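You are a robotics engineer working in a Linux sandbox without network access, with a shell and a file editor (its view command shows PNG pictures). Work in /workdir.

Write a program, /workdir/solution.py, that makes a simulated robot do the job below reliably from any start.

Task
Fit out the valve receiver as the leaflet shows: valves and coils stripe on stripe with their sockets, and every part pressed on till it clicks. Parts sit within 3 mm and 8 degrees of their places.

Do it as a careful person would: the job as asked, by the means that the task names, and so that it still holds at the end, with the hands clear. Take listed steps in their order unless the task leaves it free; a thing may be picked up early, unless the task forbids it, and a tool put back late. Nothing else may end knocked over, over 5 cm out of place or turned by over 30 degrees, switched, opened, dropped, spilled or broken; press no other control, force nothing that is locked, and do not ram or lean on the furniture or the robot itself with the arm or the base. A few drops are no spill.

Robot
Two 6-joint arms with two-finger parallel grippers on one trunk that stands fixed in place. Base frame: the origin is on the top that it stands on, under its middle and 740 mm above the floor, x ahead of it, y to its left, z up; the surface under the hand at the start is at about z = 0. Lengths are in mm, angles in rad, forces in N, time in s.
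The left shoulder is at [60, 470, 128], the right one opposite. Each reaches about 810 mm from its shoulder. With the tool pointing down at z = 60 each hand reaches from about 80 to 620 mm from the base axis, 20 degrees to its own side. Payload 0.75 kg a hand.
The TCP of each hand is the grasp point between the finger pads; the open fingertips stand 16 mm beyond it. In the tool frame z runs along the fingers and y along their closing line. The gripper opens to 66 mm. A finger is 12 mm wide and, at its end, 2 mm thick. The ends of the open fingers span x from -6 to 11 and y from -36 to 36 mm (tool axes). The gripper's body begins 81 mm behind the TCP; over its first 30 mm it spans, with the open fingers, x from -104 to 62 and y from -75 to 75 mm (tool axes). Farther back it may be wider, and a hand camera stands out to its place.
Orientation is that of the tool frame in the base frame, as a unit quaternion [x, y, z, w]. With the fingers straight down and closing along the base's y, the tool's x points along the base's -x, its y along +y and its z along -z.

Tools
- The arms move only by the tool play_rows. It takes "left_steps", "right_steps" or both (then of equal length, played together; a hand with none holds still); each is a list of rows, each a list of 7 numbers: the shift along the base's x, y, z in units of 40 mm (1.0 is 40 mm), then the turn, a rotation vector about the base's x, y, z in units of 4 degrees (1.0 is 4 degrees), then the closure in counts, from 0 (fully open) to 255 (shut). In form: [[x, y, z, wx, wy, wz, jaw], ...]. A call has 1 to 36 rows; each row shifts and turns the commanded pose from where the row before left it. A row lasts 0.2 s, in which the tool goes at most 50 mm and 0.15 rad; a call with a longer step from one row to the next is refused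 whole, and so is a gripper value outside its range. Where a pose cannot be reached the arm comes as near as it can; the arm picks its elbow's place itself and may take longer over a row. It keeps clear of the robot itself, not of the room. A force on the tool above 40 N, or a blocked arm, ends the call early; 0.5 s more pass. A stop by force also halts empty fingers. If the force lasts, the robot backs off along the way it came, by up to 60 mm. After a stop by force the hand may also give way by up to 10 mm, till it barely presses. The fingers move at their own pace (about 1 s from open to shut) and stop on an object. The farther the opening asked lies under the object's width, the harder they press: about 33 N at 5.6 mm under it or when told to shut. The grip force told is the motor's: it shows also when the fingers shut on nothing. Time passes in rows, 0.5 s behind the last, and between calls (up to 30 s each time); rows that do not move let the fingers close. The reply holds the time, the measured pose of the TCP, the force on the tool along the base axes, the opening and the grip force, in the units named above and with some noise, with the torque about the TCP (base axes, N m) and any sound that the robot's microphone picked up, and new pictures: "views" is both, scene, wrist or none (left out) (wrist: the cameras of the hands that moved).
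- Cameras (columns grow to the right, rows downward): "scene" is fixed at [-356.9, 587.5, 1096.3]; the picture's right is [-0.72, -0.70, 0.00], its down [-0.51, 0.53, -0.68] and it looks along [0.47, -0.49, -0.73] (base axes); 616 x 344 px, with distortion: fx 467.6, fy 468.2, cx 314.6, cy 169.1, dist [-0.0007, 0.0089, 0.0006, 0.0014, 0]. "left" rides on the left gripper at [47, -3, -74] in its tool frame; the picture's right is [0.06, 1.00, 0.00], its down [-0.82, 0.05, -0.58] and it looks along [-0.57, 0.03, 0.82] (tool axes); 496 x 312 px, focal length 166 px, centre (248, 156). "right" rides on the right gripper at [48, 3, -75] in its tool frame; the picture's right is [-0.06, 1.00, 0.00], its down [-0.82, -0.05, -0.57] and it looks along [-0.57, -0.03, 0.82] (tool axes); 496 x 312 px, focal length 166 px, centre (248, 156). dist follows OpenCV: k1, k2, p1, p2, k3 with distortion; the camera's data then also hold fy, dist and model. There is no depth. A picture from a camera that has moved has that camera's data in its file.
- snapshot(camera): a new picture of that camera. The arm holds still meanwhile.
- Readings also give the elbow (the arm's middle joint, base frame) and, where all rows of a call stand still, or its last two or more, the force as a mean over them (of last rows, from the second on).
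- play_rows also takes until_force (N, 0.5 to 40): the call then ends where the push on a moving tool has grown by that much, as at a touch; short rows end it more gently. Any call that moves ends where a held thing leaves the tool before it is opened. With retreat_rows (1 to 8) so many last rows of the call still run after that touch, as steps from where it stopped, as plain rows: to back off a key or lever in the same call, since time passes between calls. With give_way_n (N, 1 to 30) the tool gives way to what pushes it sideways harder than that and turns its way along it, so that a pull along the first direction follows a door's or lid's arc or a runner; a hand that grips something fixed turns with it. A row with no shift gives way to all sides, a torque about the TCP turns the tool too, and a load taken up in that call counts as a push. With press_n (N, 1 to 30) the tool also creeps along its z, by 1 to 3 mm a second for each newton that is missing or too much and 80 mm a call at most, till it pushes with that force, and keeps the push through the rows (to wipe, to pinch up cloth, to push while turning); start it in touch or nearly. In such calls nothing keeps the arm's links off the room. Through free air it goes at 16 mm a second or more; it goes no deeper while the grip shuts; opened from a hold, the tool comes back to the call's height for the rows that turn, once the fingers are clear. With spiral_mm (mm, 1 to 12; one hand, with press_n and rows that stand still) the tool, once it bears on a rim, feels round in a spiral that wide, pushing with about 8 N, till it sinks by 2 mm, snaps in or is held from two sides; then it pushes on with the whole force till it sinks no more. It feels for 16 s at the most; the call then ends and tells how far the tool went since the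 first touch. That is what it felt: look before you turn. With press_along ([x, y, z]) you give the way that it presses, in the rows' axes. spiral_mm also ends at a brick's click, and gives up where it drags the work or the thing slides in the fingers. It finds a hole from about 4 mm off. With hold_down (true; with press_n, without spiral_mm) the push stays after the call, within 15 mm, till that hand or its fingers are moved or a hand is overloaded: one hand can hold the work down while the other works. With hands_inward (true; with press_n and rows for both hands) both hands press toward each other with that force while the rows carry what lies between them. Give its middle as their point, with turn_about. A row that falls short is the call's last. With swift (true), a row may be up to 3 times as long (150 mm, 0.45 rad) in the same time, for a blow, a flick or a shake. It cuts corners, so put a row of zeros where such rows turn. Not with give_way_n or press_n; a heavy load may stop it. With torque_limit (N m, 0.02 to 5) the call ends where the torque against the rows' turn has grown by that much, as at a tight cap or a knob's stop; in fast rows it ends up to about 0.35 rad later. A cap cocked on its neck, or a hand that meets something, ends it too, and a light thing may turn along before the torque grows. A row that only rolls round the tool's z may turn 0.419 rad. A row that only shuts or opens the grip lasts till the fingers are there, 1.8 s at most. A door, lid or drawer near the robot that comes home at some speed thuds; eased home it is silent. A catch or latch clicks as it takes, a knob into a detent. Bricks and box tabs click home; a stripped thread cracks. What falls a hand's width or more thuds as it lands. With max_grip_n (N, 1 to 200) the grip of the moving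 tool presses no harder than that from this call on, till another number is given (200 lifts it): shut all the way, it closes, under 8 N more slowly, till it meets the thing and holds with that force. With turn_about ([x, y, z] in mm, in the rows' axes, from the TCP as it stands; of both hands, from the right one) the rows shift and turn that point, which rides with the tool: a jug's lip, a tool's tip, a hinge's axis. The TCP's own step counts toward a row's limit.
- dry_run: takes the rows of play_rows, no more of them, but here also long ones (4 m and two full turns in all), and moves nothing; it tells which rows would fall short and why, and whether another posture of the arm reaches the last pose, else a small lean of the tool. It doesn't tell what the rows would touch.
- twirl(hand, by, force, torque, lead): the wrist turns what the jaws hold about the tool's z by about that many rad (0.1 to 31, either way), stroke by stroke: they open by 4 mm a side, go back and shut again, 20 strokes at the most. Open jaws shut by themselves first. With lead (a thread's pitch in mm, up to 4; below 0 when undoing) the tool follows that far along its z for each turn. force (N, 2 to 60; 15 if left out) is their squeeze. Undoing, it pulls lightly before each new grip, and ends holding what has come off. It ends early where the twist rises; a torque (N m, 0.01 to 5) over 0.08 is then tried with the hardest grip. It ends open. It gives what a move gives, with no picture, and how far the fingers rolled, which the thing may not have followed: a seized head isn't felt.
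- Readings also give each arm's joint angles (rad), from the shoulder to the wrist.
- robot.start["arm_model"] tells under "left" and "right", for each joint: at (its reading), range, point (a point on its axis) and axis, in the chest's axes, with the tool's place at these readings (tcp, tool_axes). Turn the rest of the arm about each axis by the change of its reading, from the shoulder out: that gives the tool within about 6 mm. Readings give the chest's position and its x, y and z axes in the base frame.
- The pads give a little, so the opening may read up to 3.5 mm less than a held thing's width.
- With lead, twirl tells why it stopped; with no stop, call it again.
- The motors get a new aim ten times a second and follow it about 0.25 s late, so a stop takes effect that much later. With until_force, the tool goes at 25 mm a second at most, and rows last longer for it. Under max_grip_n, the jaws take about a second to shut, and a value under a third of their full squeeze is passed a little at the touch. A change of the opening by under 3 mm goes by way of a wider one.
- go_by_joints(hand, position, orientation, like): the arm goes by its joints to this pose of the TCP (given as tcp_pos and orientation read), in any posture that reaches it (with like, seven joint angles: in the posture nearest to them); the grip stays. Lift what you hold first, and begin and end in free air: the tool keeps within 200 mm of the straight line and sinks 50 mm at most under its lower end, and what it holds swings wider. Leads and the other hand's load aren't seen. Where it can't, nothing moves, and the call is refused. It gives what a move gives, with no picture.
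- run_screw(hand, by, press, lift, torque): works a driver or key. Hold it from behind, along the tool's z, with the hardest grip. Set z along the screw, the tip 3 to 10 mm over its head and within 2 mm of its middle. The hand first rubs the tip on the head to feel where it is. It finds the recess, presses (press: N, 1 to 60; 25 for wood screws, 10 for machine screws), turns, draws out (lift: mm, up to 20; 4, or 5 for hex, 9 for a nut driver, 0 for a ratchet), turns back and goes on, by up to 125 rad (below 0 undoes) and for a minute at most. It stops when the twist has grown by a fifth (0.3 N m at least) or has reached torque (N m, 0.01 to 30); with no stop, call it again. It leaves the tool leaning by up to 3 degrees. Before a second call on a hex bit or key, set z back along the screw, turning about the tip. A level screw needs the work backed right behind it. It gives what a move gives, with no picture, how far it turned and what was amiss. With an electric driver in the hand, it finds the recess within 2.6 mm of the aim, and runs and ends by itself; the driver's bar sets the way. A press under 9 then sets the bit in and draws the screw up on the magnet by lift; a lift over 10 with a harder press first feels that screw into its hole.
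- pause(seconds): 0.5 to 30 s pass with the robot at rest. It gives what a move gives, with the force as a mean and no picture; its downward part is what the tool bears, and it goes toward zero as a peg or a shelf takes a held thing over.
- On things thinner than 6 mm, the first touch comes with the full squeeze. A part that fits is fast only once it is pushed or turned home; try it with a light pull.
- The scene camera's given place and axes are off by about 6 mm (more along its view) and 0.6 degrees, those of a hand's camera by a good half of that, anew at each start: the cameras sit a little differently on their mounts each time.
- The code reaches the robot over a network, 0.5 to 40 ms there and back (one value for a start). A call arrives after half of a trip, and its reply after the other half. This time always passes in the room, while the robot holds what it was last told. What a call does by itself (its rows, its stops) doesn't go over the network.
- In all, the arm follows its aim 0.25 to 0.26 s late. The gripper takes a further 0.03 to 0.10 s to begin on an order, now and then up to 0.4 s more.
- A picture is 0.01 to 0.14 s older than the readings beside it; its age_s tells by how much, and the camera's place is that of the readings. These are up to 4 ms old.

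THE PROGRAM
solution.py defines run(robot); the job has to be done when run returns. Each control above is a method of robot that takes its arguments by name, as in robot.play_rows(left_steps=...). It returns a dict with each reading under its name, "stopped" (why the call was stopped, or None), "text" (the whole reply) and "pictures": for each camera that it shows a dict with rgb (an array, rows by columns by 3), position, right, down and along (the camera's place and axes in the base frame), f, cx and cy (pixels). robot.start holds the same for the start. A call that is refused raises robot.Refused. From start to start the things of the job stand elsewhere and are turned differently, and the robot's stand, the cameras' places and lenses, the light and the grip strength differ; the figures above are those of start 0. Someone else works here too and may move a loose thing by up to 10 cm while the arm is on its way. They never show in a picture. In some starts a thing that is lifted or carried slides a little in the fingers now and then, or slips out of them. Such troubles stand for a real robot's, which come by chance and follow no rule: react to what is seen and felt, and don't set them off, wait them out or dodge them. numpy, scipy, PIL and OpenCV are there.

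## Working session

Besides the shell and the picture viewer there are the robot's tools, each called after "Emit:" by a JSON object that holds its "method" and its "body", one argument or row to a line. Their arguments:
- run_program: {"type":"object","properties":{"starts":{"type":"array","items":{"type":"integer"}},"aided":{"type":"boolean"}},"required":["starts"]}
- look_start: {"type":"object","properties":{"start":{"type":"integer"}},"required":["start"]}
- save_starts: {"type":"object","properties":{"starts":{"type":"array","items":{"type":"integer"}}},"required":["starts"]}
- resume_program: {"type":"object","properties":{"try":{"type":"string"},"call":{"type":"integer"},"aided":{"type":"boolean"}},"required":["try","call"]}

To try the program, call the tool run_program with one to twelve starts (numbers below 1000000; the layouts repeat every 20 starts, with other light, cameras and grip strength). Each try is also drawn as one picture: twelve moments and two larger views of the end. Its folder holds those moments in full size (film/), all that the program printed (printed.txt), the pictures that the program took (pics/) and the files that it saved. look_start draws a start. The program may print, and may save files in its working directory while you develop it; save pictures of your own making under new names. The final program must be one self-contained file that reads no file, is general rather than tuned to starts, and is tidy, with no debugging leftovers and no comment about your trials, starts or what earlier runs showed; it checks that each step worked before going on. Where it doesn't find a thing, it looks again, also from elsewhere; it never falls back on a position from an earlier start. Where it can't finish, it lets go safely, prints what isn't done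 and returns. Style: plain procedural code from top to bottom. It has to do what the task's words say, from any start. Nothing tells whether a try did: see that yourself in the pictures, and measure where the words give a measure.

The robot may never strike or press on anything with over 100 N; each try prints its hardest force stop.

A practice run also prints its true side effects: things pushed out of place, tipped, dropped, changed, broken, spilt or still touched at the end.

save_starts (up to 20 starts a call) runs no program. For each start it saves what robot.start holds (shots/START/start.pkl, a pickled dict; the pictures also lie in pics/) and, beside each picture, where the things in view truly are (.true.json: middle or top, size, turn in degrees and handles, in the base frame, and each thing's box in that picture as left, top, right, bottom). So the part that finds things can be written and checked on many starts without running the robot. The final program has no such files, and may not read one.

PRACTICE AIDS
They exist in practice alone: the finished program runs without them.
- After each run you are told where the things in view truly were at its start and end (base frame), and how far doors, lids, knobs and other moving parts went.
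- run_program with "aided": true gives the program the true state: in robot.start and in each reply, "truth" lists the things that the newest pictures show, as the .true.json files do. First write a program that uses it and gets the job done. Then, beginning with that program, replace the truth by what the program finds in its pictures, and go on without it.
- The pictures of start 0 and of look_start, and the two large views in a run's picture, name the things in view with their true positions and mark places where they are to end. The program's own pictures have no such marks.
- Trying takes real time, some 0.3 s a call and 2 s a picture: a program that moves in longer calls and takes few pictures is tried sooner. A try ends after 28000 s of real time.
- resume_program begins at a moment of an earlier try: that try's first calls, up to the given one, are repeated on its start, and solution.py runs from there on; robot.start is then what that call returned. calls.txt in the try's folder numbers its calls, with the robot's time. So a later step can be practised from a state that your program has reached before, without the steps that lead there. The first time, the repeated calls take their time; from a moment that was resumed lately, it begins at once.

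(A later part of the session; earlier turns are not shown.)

```bash
cd /workdir; wc -l src/*.py; ls dev runs | head -80
```

```text
   227 src/10_geometry.py
   138 src/20_things.py
   203 src/30_arms.py
   233 src/40_cameras.py
   103 src/43_colours.py
   155 src/45_fitting.py
   130 src/50_travel.py
    72 src/55_survey.py
   175 src/57_finding.py
   122 src/58_room.py
   162 src/60_planning.py
   263 src/70_handling.py
   143 src/90_run.py
  2126 total
dev:
__pycache__
aid.py
aided.py
all_find.sh
ba.py
ba2.py
base.py
build.py
cal.py
data.py
dbg.py
ed.py
eng.py
errm.py
exp1.py
exp2.py
exp3.py
exp_surv.py
fake.py
fing.py
fing2.py
fing3.py
fix.py
fric.py
fric2.py
ims.pkl
kin0.py
lay.py
logger.py
mktrue.py
mont.py
nd.py
nv.py
prof.py
rect0.py
rep.py
resp.py
resp2.py
see.py
sol.py
stiff.py
surv.py
t_cal.py
t_cry.py
t_cry2.py
t_dims.py
t_find.py
t_find2.py
t_grip.py
t_hand.py
t_leaf.py
t_maps.py
t_mat.py
t_meet.py
t_moved.py
t_plan.py
t_pole.py
t_rich.py
t_ring.py
t_same.py
t_scene.py
t_stripe.py
t_surv.py
t_trav.py
tab.py
tab2.py
top.py
tr.py
true.pkl
unw.py
up.py
vw.py

runs:
002_start0
003_start0
003_start1
003_start2
004_start2
```

```bash
cd /workdir; cat src/10_geometry.py src/20_things.py src/30_arms.py
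```

```text
"""Fits out the valve receiver: valves, cans, coils, crystals and knobs, in the leaflet's order."""
from types import SimpleNamespace as Record

import cv2
import numpy as np

# ---------------------------------------------------------------- poses

UP = np.array([0.0, 0.0, 1.0])


def pose(rotation=np.eye(3), position=(0, 0, 0)):
    m = np.zeros(np.broadcast_shapes(rotation.shape[:-2], np.shape(position)[:-1]) + (4, 4))
    m[..., :3, :3], m[..., :3, 3], m[..., 3, 3] = rotation, position, 1
    return m


def shift(x, y, z):
    return pose(position=(x, y, z))


def turn(vector):
    return cv2.Rodrigues(np.asarray(vector, float))[0]


def turn_vector(rotation):
    sine = np.array([rotation[2, 1] - rotation[1, 2], rotation[0, 2] - rotation[2, 0],
                     rotation[1, 0] - rotation[0, 1]]) / 2
    size, cosine = np.linalg.norm(sine), (np.trace(rotation) - 1) / 2
    if cosine < -0.99:
        return cv2.Rodrigues(np.ascontiguousarray(rotation))[0].ravel()
    return sine * np.arctan2(size, cosine) / max(size, 1e-12)


def plane_turn(a, i, j):
    m = np.zeros(np.shape(a) + (3, 3)) + np.eye(3)
    m[..., i, i], m[..., i, j], m[..., j, i], m[..., j, j] = np.cos(a), -np.sin(a), np.sin(a), np.cos(a)
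    return m


def rx(a):
    return plane_turn(a, 1, 2)


def ry(a):
    return plane_turn(a, 2, 0)


def rz(a):
    return plane_turn(a, 0, 1)


def inverse(m):
    back = np.swapaxes(m[..., :3, :3], -1, -2)
    return pose(back, -(back @ m[..., :3, 3:])[..., 0])


def apply(m, points):
    origin = m[..., :3, 3] if np.ndim(points) == 1 else m[..., None, :3, 3]
    return np.asarray(points) @ np.swapaxes(m[..., :3, :3], -1, -2) + origin


def nudged(m, step):
    """m turned about its own origin by step[:3] and shifted by step[3:], in the outer axes."""
    return pose(turn(step[:3]) @ m[:3, :3], m[:3, 3] + step[3:])


def difference(a, b):
    """The step for which nudged(b, step) is a."""
    return np.r_[turn_vector(a[:3, :3] @ b[:3, :3].T), a[:3, 3] - b[:3, 3]]


def raised(m, height):
    return shift(0, 0, height) @ m


def unit(v):
    return v / np.maximum(np.linalg.norm(v, axis=-1, keepdims=True), 1e-12)


def wrap(a):
    return (a + np.pi) % (2 * np.pi) - np.pi


def leaning(heading, lean):
    """Tool axes: fingers down, then leant towards the heading with the camera underneath (degrees)."""
    return rz(np.radians(heading)) @ ry(np.pi - np.radians(lean))


# ---------------------------------------------------------------- solids

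GLASS, MIRROR = (115, 120, 118), (125, 125, 125)


def tinted(colour):
    return colour + 0.4 * (GLASS - colour)


def box(x0, x1, y0, y1, z0, z1, side=(0, 0, 0), top=None):
    return Record(round=False, pose=shift((x0 + x1) / 2, (y0 + y1) / 2, (z0 + z1) / 2),
                  size=np.array([x1 - x0, y1 - y0, z1 - z0]) / 2, side=side, top=top or side)


def cone(x, y, z0, z1, r0, r1, side=(0, 0, 0), top=None):
    return Record(round=True, pose=shift(x, y, z0), size=np.array([z1 - z0, r0, r1], float),
                  side=side, top=top or side)


def placed(m, solids):
    return [Record(round=s.round, pose=m @ s.pose, size=s.size, side=s.side, top=s.top) for s in solids]


def bounds(s):
    """Middle and radius of a ball round the solid."""
    if s.round:
        return s.pose[:3, 3] + s.pose[:3, 2] * s.size[0] / 2, np.hypot(s.size[0] / 2, s.size[1:].max())
    return s.pose[:3, 3], np.linalg.norm(s.size)


def distance(solids, points, far=40.0):
    """Signed distance of each point from the nearest solid, up to far."""
    best = np.full(len(points), far)
    if not len(points):
        return best
    low, high = points.min(0) - far, points.max(0) + far
    for s in solids:
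        middle, radius = bounds(s)
        if (middle + radius < low).any() or (middle - radius > high).any():
            continue
        p = (points - s.pose[:3, 3]) @ s.pose[:3, :3]
        if s.round:
            height, r0, r1 = s.size
            radius = r0 + (r1 - r0) * np.clip(p[:, 2] / height, 0, 1)
            out = np.stack([np.hypot(p[:, 0], p[:, 1]) - radius, np.abs(p[:, 2] - height / 2) - height / 2])
        else:
            out = (np.abs(p) - s.size).T
        best = np.minimum(best, np.sqrt((np.maximum(out, 0) ** 2).sum(0)) + np.minimum(out.max(0), 0))
    return best


def ray_hits(s, origin, rays):
    """Distance along each ray to the solid, and whether it meets an end face."""
    o = (origin - s.pose[:3, 3]) @ s.pose[:3, :3]
    d = rays @ s.pose[:3, :3]
    d = np.where(np.abs(d) < 1e-9, 1e-9, d)
    if not s.round:
        entry = (-np.sign(d) * s.size - o) / d
        near, far = entry.max(1), ((np.sign(d) * s.size - o) / d).min(1)
        return np.where((near < far) & (near > 0), near, np.inf), entry.argmax(1) == 2
    height, r0, r1 = s.size
    slope = (r1 - r0) / height
    radius = r0 + slope * o[2]
    a = d[:, 0] ** 2 + d[:, 1] ** 2 - (slope * d[:, 2]) ** 2
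    b = o[0] * d[:, 0] + o[1] * d[:, 1] - radius * slope * d[:, 2]
    root = b * b - a * (o[0] ** 2 + o[1] ** 2 - radius ** 2)
    wall = (-b - np.sqrt(np.maximum(root, 0))) / np.where(np.abs(a) < 1e-12, 1e-12, a)
    z = o[2] + wall * d[:, 2]
    wall = np.where((root > 0) & (z >= 0) & (z <= height) & (wall > 0), wall, np.inf)
    upward = d[:, 2] > 0
    end = (np.where(upward, 0, height) - o[2]) / d[:, 2]
    inside = np.hypot(o[0] + end * d[:, 0], o[1] + end * d[:, 1]) <= np.where(upward, r0, r1)
    end = np.where(inside & (end > 0), end, np.inf)
    return np.minimum(wall, end), end < wall


def cast(solids, origin, rays):
    """Distance, index and colour of the first opaque solid that each ray meets, and whether glass is before it."""
    depth, index, colour = np.full(len(rays), np.inf), np.full(len(rays), -1), np.full((len(rays), 3), 110.0)
    glass = depth.copy()
    for i, s in enumerate(solids):
        middle, radius = bounds(s)
        to = middle - origin
        spare = to @ to - radius ** 2
        near = np.nonzero(rays @ to > np.sqrt(spare))[0] if spare > 0 else np.arange(len(rays))
        if len(near) and s.side is GLASS:
            glass[near] = np.minimum(glass[near], ray_hits(s, origin, rays[near])[0])
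        elif len(near):
            t, end = ray_hits(s, origin, rays[near])
            first = t < depth[near]
            near = near[first]
            depth[near], index[near] = t[first], i
            colour[near] = np.where(end[first, None], s.top, s.side)
    return depth, index, np.where((glass < depth)[:, None], tinted(colour), colour), glass < depth


def outline(s, origin, spacing):
    """Points and tangents along the edges of the solid as seen from origin, spacing (rad) apart."""
    o = (origin - s.pose[:3, 3]) @ s.pose[:3, :3]
    step = np.clip(spacing * np.linalg.norm(o), 0.5, 12)
    lines, points, tangents = [], [np.zeros((0, 3))], [np.zeros((0, 3))]
    if s.round:
        height, r0, r1 = s.size
        for z, r in ((0, r0), (height, r1))[int(height < 1):]:
            a = np.linspace(0, 2 * np.pi, int(np.clip(2 * np.pi * r / step, 6, 64)), endpoint=False)
            points.append(np.stack([r * np.cos(a), r * np.sin(a), z + 0 * a], 1))
            tangents.append(np.stack([-np.sin(a), np.cos(a), 0 * a], 1))
        cosine = (r0 + (r1 - r0) * o[2] / height) / max(np.hypot(o[0], o[1]), 1e-6)
        for sign in (-1, 1) if abs(cosine) < 1 else ():
            out = rz(np.arctan2(o[1], o[0]) + sign * np.arccos(cosine))[:, 0]
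            lines.append((out * r0, out * r1 + UP * height))
    else:
        for along, b, c in ((0, 1, 2), (1, 2, 0), (2, 0, 1)):
            for sb, sc in ((-1, -1), (-1, 1), (1, -1), (1, 1)):
                if o[b] * sb > s.size[b] or o[c] * sc > s.size[c]:
                    middle, half = np.zeros(3), np.eye(3)[along] * s.size[along]
                    middle[b], middle[c] = sb * s.size[b], sc * s.size[c]
                    lines.append((middle - half, middle + half))
    for a, b in lines:
        count = int(min(np.linalg.norm(b - a) / step, 60))
        if count:
            points.append(a + (np.arange(count)[:, None] + 0.5) / count * (b - a))
            tangents.append(np.tile(unit(b - a), (count, 1)))
    return apply(s.pose, np.vstack(points)), np.vstack(tangents) @ s.pose[:3, :3].T


def skin(s, step):
    """Points spread over the surface of the solid."""
    if s.round:
        height, r0, r1 = s.size
        a = np.linspace(0, 2 * np.pi, 12, endpoint=False)
        rings = [np.stack([r * np.cos(a), r * np.sin(a), t * height + 0 * a], 1)
                 for t in np.linspace(0, 1, int(height / step) + 2) for r in [r0 + (r1 - r0) * t]]
        return apply(s.pose, np.vstack(rings + [[0, 0, 0], [0, 0, height]]))
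    grid = np.stack(np.meshgrid(*[np.linspace(-h, h, int(2 * h / step) + 2) for h in s.size]), -1).reshape(-1, 3)
    return apply(s.pose, grid[(np.abs(grid) > s.size - 1e-6).any(1)])


# ---------------------------------------------------------------- the receiver, from the middle of its work board

BOARD_TOP, DECK, SOCKET_TOP, HOLDER_TOP, RING_TOP = 9.0, 59.0, 74.0, 71.3, 24.0
SOCKETS = {"V1": (58.6, 117.4), "RED": (58.6, 52.6), "V2": (58.6, -12.2),
           "GREEN": (0.1, 85.0), "OUTPUT": (-2.1, 14.2), "RECT": (-8.2, -56.7)}
HOLDERS = {"BLUE": (-62.8, 40.4), "YELLOW": (-62.8, -16.3)}
SHAFTS = {"GAIN": (-58.7, 113.3), "TUNE": (-58.7, -101.3)}
RINGS = [(-5.4, 192.3), (-5.4, 258.1), (-5.4, -188.3), (-5.4, -255.1), (98.7, -186.2), (98.7, -252.9)]
SLOTS = [(-101.4, -255.3), (-101.4, -188.5)]
TABLE = [box(-150, 900, -900, 900, -40, 0, (165, 158, 140))]
PAPER = (165, 161, 152)
LEAFLET = [box(0, 193, -210, 210, 0, 4, PAPER)] + placed(pose(ry(np.radians(27)), (10.5, 0, 2)),
                                                         [box(0, 1, -210, 210, 0, 297, PAPER)])


def receiver_solids():
    """The board with its rings and slots, and the bare chassis."""
    wood, wood_side = (145, 114, 80), (60, 46, 33)
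    solids = [box(-160, 160, -290, 290, 0, BOARD_TOP, (110, 85, 58), (58, 80, 100)),
              box(-88.5, 87.6, -145.5, 145.7, BOARD_TOP, DECK, (42, 47, 48), (98, 103, 99)),
              box(22.8, 82.5, -139.2, -69.5, DECK, 120.5, (25, 25, 25), (42, 42, 42)),
              cone(-16.4, -125.4, DECK, 102, 13.2, 13.2, (75, 75, 73), (125, 125, 122)),
              box(-157.9, -148.2, -56, 54, BOARD_TOP, BOARD_TOP + 0.2, (185, 185, 175))]
    for x, y in SOCKETS.values():
        solids += [cone(x, y, DECK, SOCKET_TOP, 17.5, 17.5, (32, 21, 16), (70, 48, 40)),
                   cone(x, y, SOCKET_TOP, SOCKET_TOP + 0.1, 4, 4, (10, 8, 8)),
                   cone(x - 14.1, y, SOCKET_TOP, SOCKET_TOP + 0.2, 2.2, 2.2, (190, 185, 175)),
                   box(x - 17.9, x - 17, y - 1.6, y + 1.6, DECK + 1.5, SOCKET_TOP - 1.2, (140, 138, 130))]
    for (x, y), label in zip(HOLDERS.values(), ((48, 66, 115), (165, 128, 45))):
        solids += [box(x - 7.6, x + 7.6, y - 15.1, y + 15.1, DECK, HOLDER_TOP, (105, 100, 90), (215, 212, 197)),
                   box(x - 17, x - 11.4, y - 15, y + 15, DECK, DECK + 0.2, label)]
    for x, y in SHAFTS.values():
        solids += [cone(x, y, DECK, DECK + 4.3, 6.4, 6.4, (55, 46, 27), (110, 86, 40)),
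                   cone(x, y, DECK + 4.3, DECK + 20.7, 3, 3, (72, 68, 60), (135, 135, 133))]
    for x, y in RINGS:
        solids += [cone(x, y, BOARD_TOP, RING_TOP, 15.1, 15.1, wood_side, wood),
                   cone(x, y, RING_TOP, RING_TOP + 0.1, 11.4, 11.4, (45, 41, 35))]
    for x, y in SLOTS:
        solids += [box(x + d - 3.4, x + d + 3.4, y - 15.1, y + 15.1, BOARD_TOP, 20.2, wood_side, wood)
                   for d in (-5.4, 5.4)]
    return solids


# ---------------------------------------------------------------- the parts: foot at the origin, stripe towards -y

BLACK, STEEL, WHITE, COPPER = (32, 31, 30), (140, 140, 138), (200, 200, 190), (100, 50, 18)


def lathe(profile, side, top=None):
    return [cone(0, 0, z0, z1, r0, r1, side, top) for (z0, r0), (z1, r1) in zip(profile, profile[1:]) if z1 > z0]


def octal_base(radius, colour):
    return lathe([(14.7, radius), (30.6, radius)], colour) + lathe([(1, 3.7), (14.7, 3.7)], colour)


def electrodes(low, high, width, depth, mica):
    discs = [cone(0, 0, z - 0.2, z + 0.2, mica, mica, (95, 95, 92)) for z in (low, high)]
    return discs + [box(-width / 2, width / 2, -depth / 2, depth / 2, low, high, (35, 35, 37))]


def new_kind(name, solids, hull, holds, **traits):
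    """holds: heights and widths at which to grip. entry: the way from the first touch to the seat. stripe: its radius.
    symmetry: the turn after which it fits again. bite: how far the fingertips may pass its axis when it lies."""
    points = np.vstack([skin(s, 12) for s in hull])
    usual = dict(stripe=None, symmetry=360, turn_step=15, entry=13, bite=12, best_slant=24, best_height=21,
                 pins=14.7, length=points[:, 2].max(), widest=2 * points[:, 0].max(), lying=points[:, 1].max())
    return Record(name=name, solids=solids, hull=hull, points=points, holds=holds, **{**usual, **traits})


def small_valve():
    solids = (octal_base(15.25, BLACK) + lathe([(30.6, 14.2), (70.8, 14.1), (75.5, 12.8)], GLASS)
              + electrodes(41.2, 66.5, 12.7, 7, 9) + lathe([(75.5, 12.7), (79.6, 9.3), (82.1, 3.7)], (60, 62, 63)))
    hull = lathe([(0, 10), (14, 10), (14, 15), (30, 15), (30, 14), (72, 14), (82, 7)], BLACK)
    return new_kind("small valve", solids, hull, [(23, 30), (38, 28), (52, 28), (65, 28)], stripe=15.7)


def tall_valve():
    bulb = [(30.6, 15.3), (50, 20), (64, 22.2), (78, 20), (91, 15.3), (102, 14.4)]
    solids = (octal_base(16.6, (75, 36, 28)) + lathe(bulb, GLASS) + electrodes(40.8, 82.2, 20, 10, 13.1)
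              + lathe([(102, 14.3), (109, 10.5), (112, 5)], (60, 62, 63)))
    hull = lathe([(0, 10), (14, 10), (14, 16.5), (34, 16.5)] + bulb[1:] + [(112, 8)], BLACK)
    return new_kind("tall valve", solids, hull, [(23, 33), (64, 44), (96, 29.5)], stripe=17)


def metal_valve():
    body = [(30.6, 16.5), (33.7, 16.5), (33.7, 12.9), (81, 12.9), (84.3, 10.8)]
    hull = lathe([(0, 10), (14, 10), (14, 15), (30.6, 15)] + body, BLACK)
    return new_kind("black metal valve", octal_base(15.3, BLACK) + lathe(body, BLACK), hull,
                    [(22, 30.3), (46, 26), (60, 26), (73, 26)], stripe=15.7)


def coil(name, colour, winding):
    solids = (octal_base(15.3, colour) + lathe([(30.6, 15), (78, 15), (78, 16.8), (80.3, 16.8)], colour)
              + lathe([(z, 15.4) for z in winding], COPPER))
    hull = lathe([(0, 10), (14, 10), (14, 15), (77, 15), (77, 16.5), (80, 16.5)], BLACK)
    return new_kind(name, solids, hull, [(23, 30), (37, 30), (52, 30), (66, 30)], stripe=15.7)


def crystal(name, colour):
    solids = [box(-10.1, 10.1, -4.8, 4.8, 10.2, 38.8, colour), box(-7.8, 7.8, -5, 5, 16.4, 35.1, MIRROR)]
    solids += [cone(x, 0, 0.3, 10.2, 0.8, 0.8, MIRROR) for x in (-6.2, 6.2)]
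    return new_kind(name, solids, [solids[0], box(-7, 7, -2, 2, 0, 10)], [(18, 20), (24, 20), (31, 20)],
                    symmetry=180, turn_step=90, pins=10.2, entry=9, bite=3.2, best_slant=45, best_height=24)


def can():
    solids = lathe([(0, 21.1), (91.5, 21.1), (93, 19.5)], MIRROR)
    return new_kind("screening can", solids, solids, [(22, 42), (38, 42), (54, 42), (70, 42)], symmetry=15, entry=86, pins=0,
                    best_slant=32, best_height=50)


def knob():
    body = lathe([(0, 15), (17, 14.7), (21, 12.3)], BLACK)
    return new_kind("fluted knob", body + lathe([(21, 8.5), (21.2, 8.5)], STEEL), body, [(10, 30)], symmetry=15,
                    entry=16, pins=0.1, best_slant=20, best_height=7)


KINDS = {kind.name: kind for kind in (
    small_valve(), can(), coil("green coil", (28, 85, 42), (37.5, 47)), coil("red coil", (140, 36, 32), (37.2, 55.2)),
    metal_valve(), tall_valve(), crystal("yellow crystal", (140, 108, 25)), crystal("blue crystal", (30, 44, 100)),
    knob())}

# the leaflet's steps: which kind goes where, and how high its foot then is
STEPS = [("small valve", SOCKETS["V1"], 61), ("small valve", SOCKETS["V2"], 61),
         ("screening can", SOCKETS["V1"], 59), ("screening can", SOCKETS["V2"], 59),
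         ("red coil", SOCKETS["RED"], 61), ("green coil", SOCKETS["GREEN"], 61),
         ("tall valve", SOCKETS["OUTPUT"], 61), ("black metal valve", SOCKETS["RECT"], 61),
         ("yellow crystal", HOLDERS["YELLOW"], 62.3), ("blue crystal", HOLDERS["BLUE"], 62.3),
         ("fluted knob", SHAFTS["GAIN"], 64), ("fluted knob", SHAFTS["TUNE"], 64)]


def new_part(kind, m):
    """evidence: for a stripe at each degree round it. promise, ends: how sure its pose is, and which end is which."""
    return Record(kind=kind, pose=m, stripe=0.0, evidence=np.zeros(360), views=[], hand=None, seated=False,
                  lost=False, trusted=False, promise=0.0, ends=0.0, failures=[])


# ---------------------------------------------------------------- arms

SHOULDERS = {"left": np.array([60.0, 470, 128]), "right": np.array([60.0, -470, 128])}
UPPER_ARM, FOREARM, HAND_LENGTH = np.array([59.55, 0, 300]), 300.0, 199.75
JOINT_LOW = np.array([-2.6, -1.7, 0.42, -2.9, 0.3, -2.95])
JOINT_HIGH = np.array([2.6, 1.17, 2.75, 2.9, 2.13, 2.95])
JOINT_PLAY = np.array([0.004, 0.014, 0.009, 0.004, 0.0045, 0.0045])
FULL_OPENING, SWOOP, STILL = 66.0, 24.0, np.zeros(6)
HAND_BODY = [box(-32, 30, -75, 75, -116, -81), box(34, 62, -14, 14, -97, -71),
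             box(-110, -58, -22, 22, -146, -97), box(-38, 38, -38, 38, -215, -116)]
BODY_POINTS = np.vstack([skin(s, 22) for s in HAND_BODY])
# cross-sections of a finger: z, x from and to, y from and to beyond half the opening
FINGER = np.array([[16, -3, 10, 0, 2.5], [8, -6, 11, 0.7, 5.5], [0, -8, 13, 1.5, 9], [-12, -12, 15, 2.7, 14],
                   [-26, -16, 18, 4, 19.5], [-39, -21, 21, 5.5, 25], [-48, -25, 27, 6.5, 27],
                   [-58, -25, 25, 7.5, 28], [-70, -23, 21, 8, 28]])
FINGER_POINTS = np.array([(x, y, z) for z, x0, x1, y0, y1 in FINGER for x in (x0, (x0 + x1) / 2, x1)
                          for y in (y0, y1)])

robot = None
world = Record(reading={}, sounds=[], hands={}, parts=[], missing=[name for name, _, _ in STEPS], board=None,
               receiver=[], fixtures=[], heights=None)


def forward(side, q):
    upper = rz(q[..., 0]) @ ry(q[..., 1])
    fore = upper @ ry(q[..., 2])
    rotation = fore @ rz(q[..., 3]) @ ry(q[..., 4]) @ rz(q[..., 5])
    return pose(rotation, SHOULDERS[side] + upper @ UPPER_ARM + fore[..., 2] * FOREARM + rotation[..., 2] * HAND_LENGTH)


def backward(side, m):
    """Joint angles (elbow up) for tool poses; the elbow is straight where the arm is too short."""
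    x, y, z = np.moveaxis(m[..., :3, 3] - HAND_LENGTH * m[..., :3, 2] - SHOULDERS[side], -1, 0)
    upper, offset = np.linalg.norm(UPPER_ARM), np.arctan2(UPPER_ARM[0], UPPER_ARM[2])
    cosine = np.clip((x * x + y * y + z * z - upper ** 2 - FOREARM ** 2) / (2 * upper * FOREARM), -1, 1)
    waist, bend = np.arctan2(y, x), np.arccos(cosine)
    shoulder = np.arctan2(np.hypot(x, y), z) - offset - np.arctan2(FOREARM * np.sin(bend), upper + FOREARM * cosine)
    w = ry(-shoulder - bend - offset) @ rz(-waist) @ m[..., :3, :3]
    return np.stack([waist, shoulder, bend + offset, np.arctan2(w[..., 1, 2], w[..., 0, 2]),
                     np.arccos(np.clip(w[..., 2, 2], -1, 1)), np.arctan2(w[..., 2, 1], -w[..., 2, 0])], -1)


def tool_pose(reading, side):
    quaternion = unit(np.array(reading[side + "_orientation"]))
    half = np.arctan2(np.linalg.norm(quaternion[:3]), quaternion[3])
    return pose(turn(2 * half * unit(quaternion[:3])), reading[side + "_tcp_pos"])


def jacobian(side, q):
    """How the tool is nudged by each joint."""
    upper, fore = rz(q[0]) @ ry(q[1]), rz(q[0]) @ ry(q[1] + q[2])
    tip = forward(side, q)
    axes = np.array([UP, upper[:, 1], upper[:, 1], fore[:, 2], (fore @ rz(q[3]))[:, 1], tip[:3, 2]])
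    wrist = tip[:3, 3] - HAND_LENGTH * tip[:3, 2]
    points = np.array([SHOULDERS[side]] * 2 + [SHOULDERS[side] + upper @ UPPER_ARM] + [wrist] * 3)
    return np.vstack([axes.T, np.cross(axes, tip[:3, 3] - points).T])


def read_joints(hand):
    """The joint angles, refined by the more exact reading of the tool's position."""
    q = np.array(world.reading[hand.side + "_joint angles"])[[0, 1, 3, 4, 5, 6]]
    if hand.side == "left":
        q = q * [-1, 1, 1, -1, 1, -1]
    weight = np.array([1, 1, 1, 0.008, 0.008, 0.008])
    slope = jacobian(hand.side, q) * weight[:, None]
    miss = difference(tool_pose(world.reading, hand.side), forward(hand.side, q)) * weight
    return q + np.linalg.solve(slope.T @ slope + np.eye(6), slope.T @ miss)


def opening(hand):
    return world.reading[hand.side + "_gripper_width"]


def base_error(hand, errors):
    return nudged(shift(*SHOULDERS[hand.side]), errors[6:12]) @ shift(*-SHOULDERS[hand.side])


def tool_at(hand, q, errors=None):
    """Where the tool truly is at these readings. errors: of the joints, the arm's base and the camera's mount."""
    errors = hand.errors if errors is None else errors
    return base_error(hand, errors) @ forward(hand.side, q + errors[:6])


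def tool(hand):
    return tool_at(hand, read_joints(hand))


def mount(hand, errors=None):
    return nudged(hand.mount, (hand.errors if errors is None else errors)[12:])


def joints_for(hand, m):
    """The readings at which the tool truly is at m."""
    return backward(hand.side, inverse(base_error(hand, hand.errors)) @ m) - hand.errors[:6]


def leeway(q):
    """How far the joints are from the nearest end of their ranges."""
    return np.minimum(q - JOINT_LOW, JOINT_HIGH - q).min(-1)


def finger_points(width):
    one = FINGER_POINTS + np.multiply.outer(width, [[0, 0.5, 0]])
    return np.concatenate([one, one * [1, -1, 1]], -2)


def jaw_count(width):
    return float(np.clip(255 * (1 - width / FULL_OPENING), 0, 255))


def take_reply(reply):
    world.reading = {**world.reading, "stopped": None, **reply}
    world.sounds += str(reply.get("heard") or "").split(",")
    return world.reading


def play(hand, rows, **options):
    return take_reply(robot.play_rows(**{hand.side + "_steps": rows}, **options))


def drive(hand, path, rest=0, **options):
    """Plays a path of joint readings, leading each joint by its play so that friction does not hold it back."""
    q = read_joints(hand)
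    for start in range(0, len(path), 32):
        before, slack, rows = q, hand.slack, []
        aim = forward(hand.side, q + slack)
        for target in path[start:start + 32]:
            moving = np.abs(target - q) > 0.0006
            slack = np.where(moving, np.sign(target - q) * JOINT_PLAY, slack)
            q = np.where(moving, target, q)
            step = difference(forward(hand.side, q + slack), aim)
            aim = forward(hand.side, q + slack)
            count = int(max(np.linalg.norm(step[:3]) / 0.148, np.linalg.norm(step[3:]) / 49.5)) + 1
            rows += [[*step[3:] / 40 / count, *np.degrees(step[:3]) / 4 / count, hand.jaw]] * count
        rows += [[0, 0, 0, 0, 0, 0, hand.jaw]] * rest * (start + 32 >= len(path))
        for first in range(0, len(rows), 36):
            if play(hand, rows[first:first + 36], **options)["stopped"]:
                break
        reached = read_joints(hand)
        hand.slack = np.where(np.abs(reached - before) > 0.03, slack,
                              np.clip(slack + q - reached, -1.2 * JOINT_PLAY, 1.2 * JOINT_PLAY))
        if world.reading["stopped"]:
            return False
        q = reached
    return True


def line_path(hand, start, goal, step=25.0):
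    """Joint readings along a straight line of the tool, or None if the arm cannot follow it."""
    change = difference(goal, start)
    count = int(max(np.linalg.norm(change[3:]) / step, np.linalg.norm(change[:3]) / (0.004 * step))) + 1
    path = joints_for(hand, np.array([nudged(start, change * i / count) for i in range(count + 1)]))
    return list(path[1:]) if leeway(path[1:]).min() > 0 and np.abs(np.diff(path, axis=0)).max() < 0.6 else None


def joint_path(hand, start, goal):
    poses = forward(hand.side, np.linspace(start, goal, 7))
    steps = np.array([difference(a, b) for a, b in zip(poses, poses[1:])])
    count = int(6 * max(np.linalg.norm(steps[:, :3], axis=1).max() / 0.13,
                        np.linalg.norm(steps[:, 3:], axis=1).max() / 42)) + 1
    return list(np.linspace(start, goal, count + 1)[1:])


def move(step):
    return np.r_[0, 0, 0, step]


def nudge(hand, steps, **options):
    """Plays steps of the tool, each a turn and a shift in the base's axes."""
    rows = []
    for step in steps:
        count = int(max(np.linalg.norm(step[:3]) / 0.135, np.linalg.norm(step[3:]) / 30)) + 1
        rows += [[*step[3:] / 40 / count, *np.degrees(step[:3]) / 4 / count, hand.jaw]] * count
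    return play(hand, rows, **options)


def push(hand):
    """How much more the tool is borne than when it last came down freely."""
    return world.reading[hand.side + "_ft_force"][2] - hand.idle


def outward(hand):
    return unit((tool(hand)[:3, 3] - SHOULDERS[hand.side]) * [1, 1, 0])


def swoop(hand, goal, sway):
    """Rises and comes down again on goal; coming the same way each time, the joints' friction repeats itself. Tells
    whether the tool got near."""
    way = joints_for(hand, np.array([raised(tool(hand), SWOOP), raised(goal, SWOOP), goal]))
    if leeway(way).min() < -0.03 or np.abs(way - read_joints(hand)).max() > 0.8:
        return False
    up, aside = move(UP * SWOOP), move(np.cross(UP, outward(hand)) * sway)
    nudge(hand, [up, difference(goal, tool(hand)) + aside, -aside - up / 4] + [-up / 4] * 3 + [STILL])
    hand.slack = np.clip(np.linalg.solve(jacobian(hand.side, read_joints(hand)), -up), -JOINT_PLAY, JOINT_PLAY)
    hand.idle += push(hand)
    return not world.reading["stopped"] and np.linalg.norm(tool(hand)[:3, 3] - goal[:3, 3]) < 26


def set_opening(hand, width):
    hand.jaw = jaw_count(width)
    nudge(hand, [STILL] * 2, max_grip_n=200)
```

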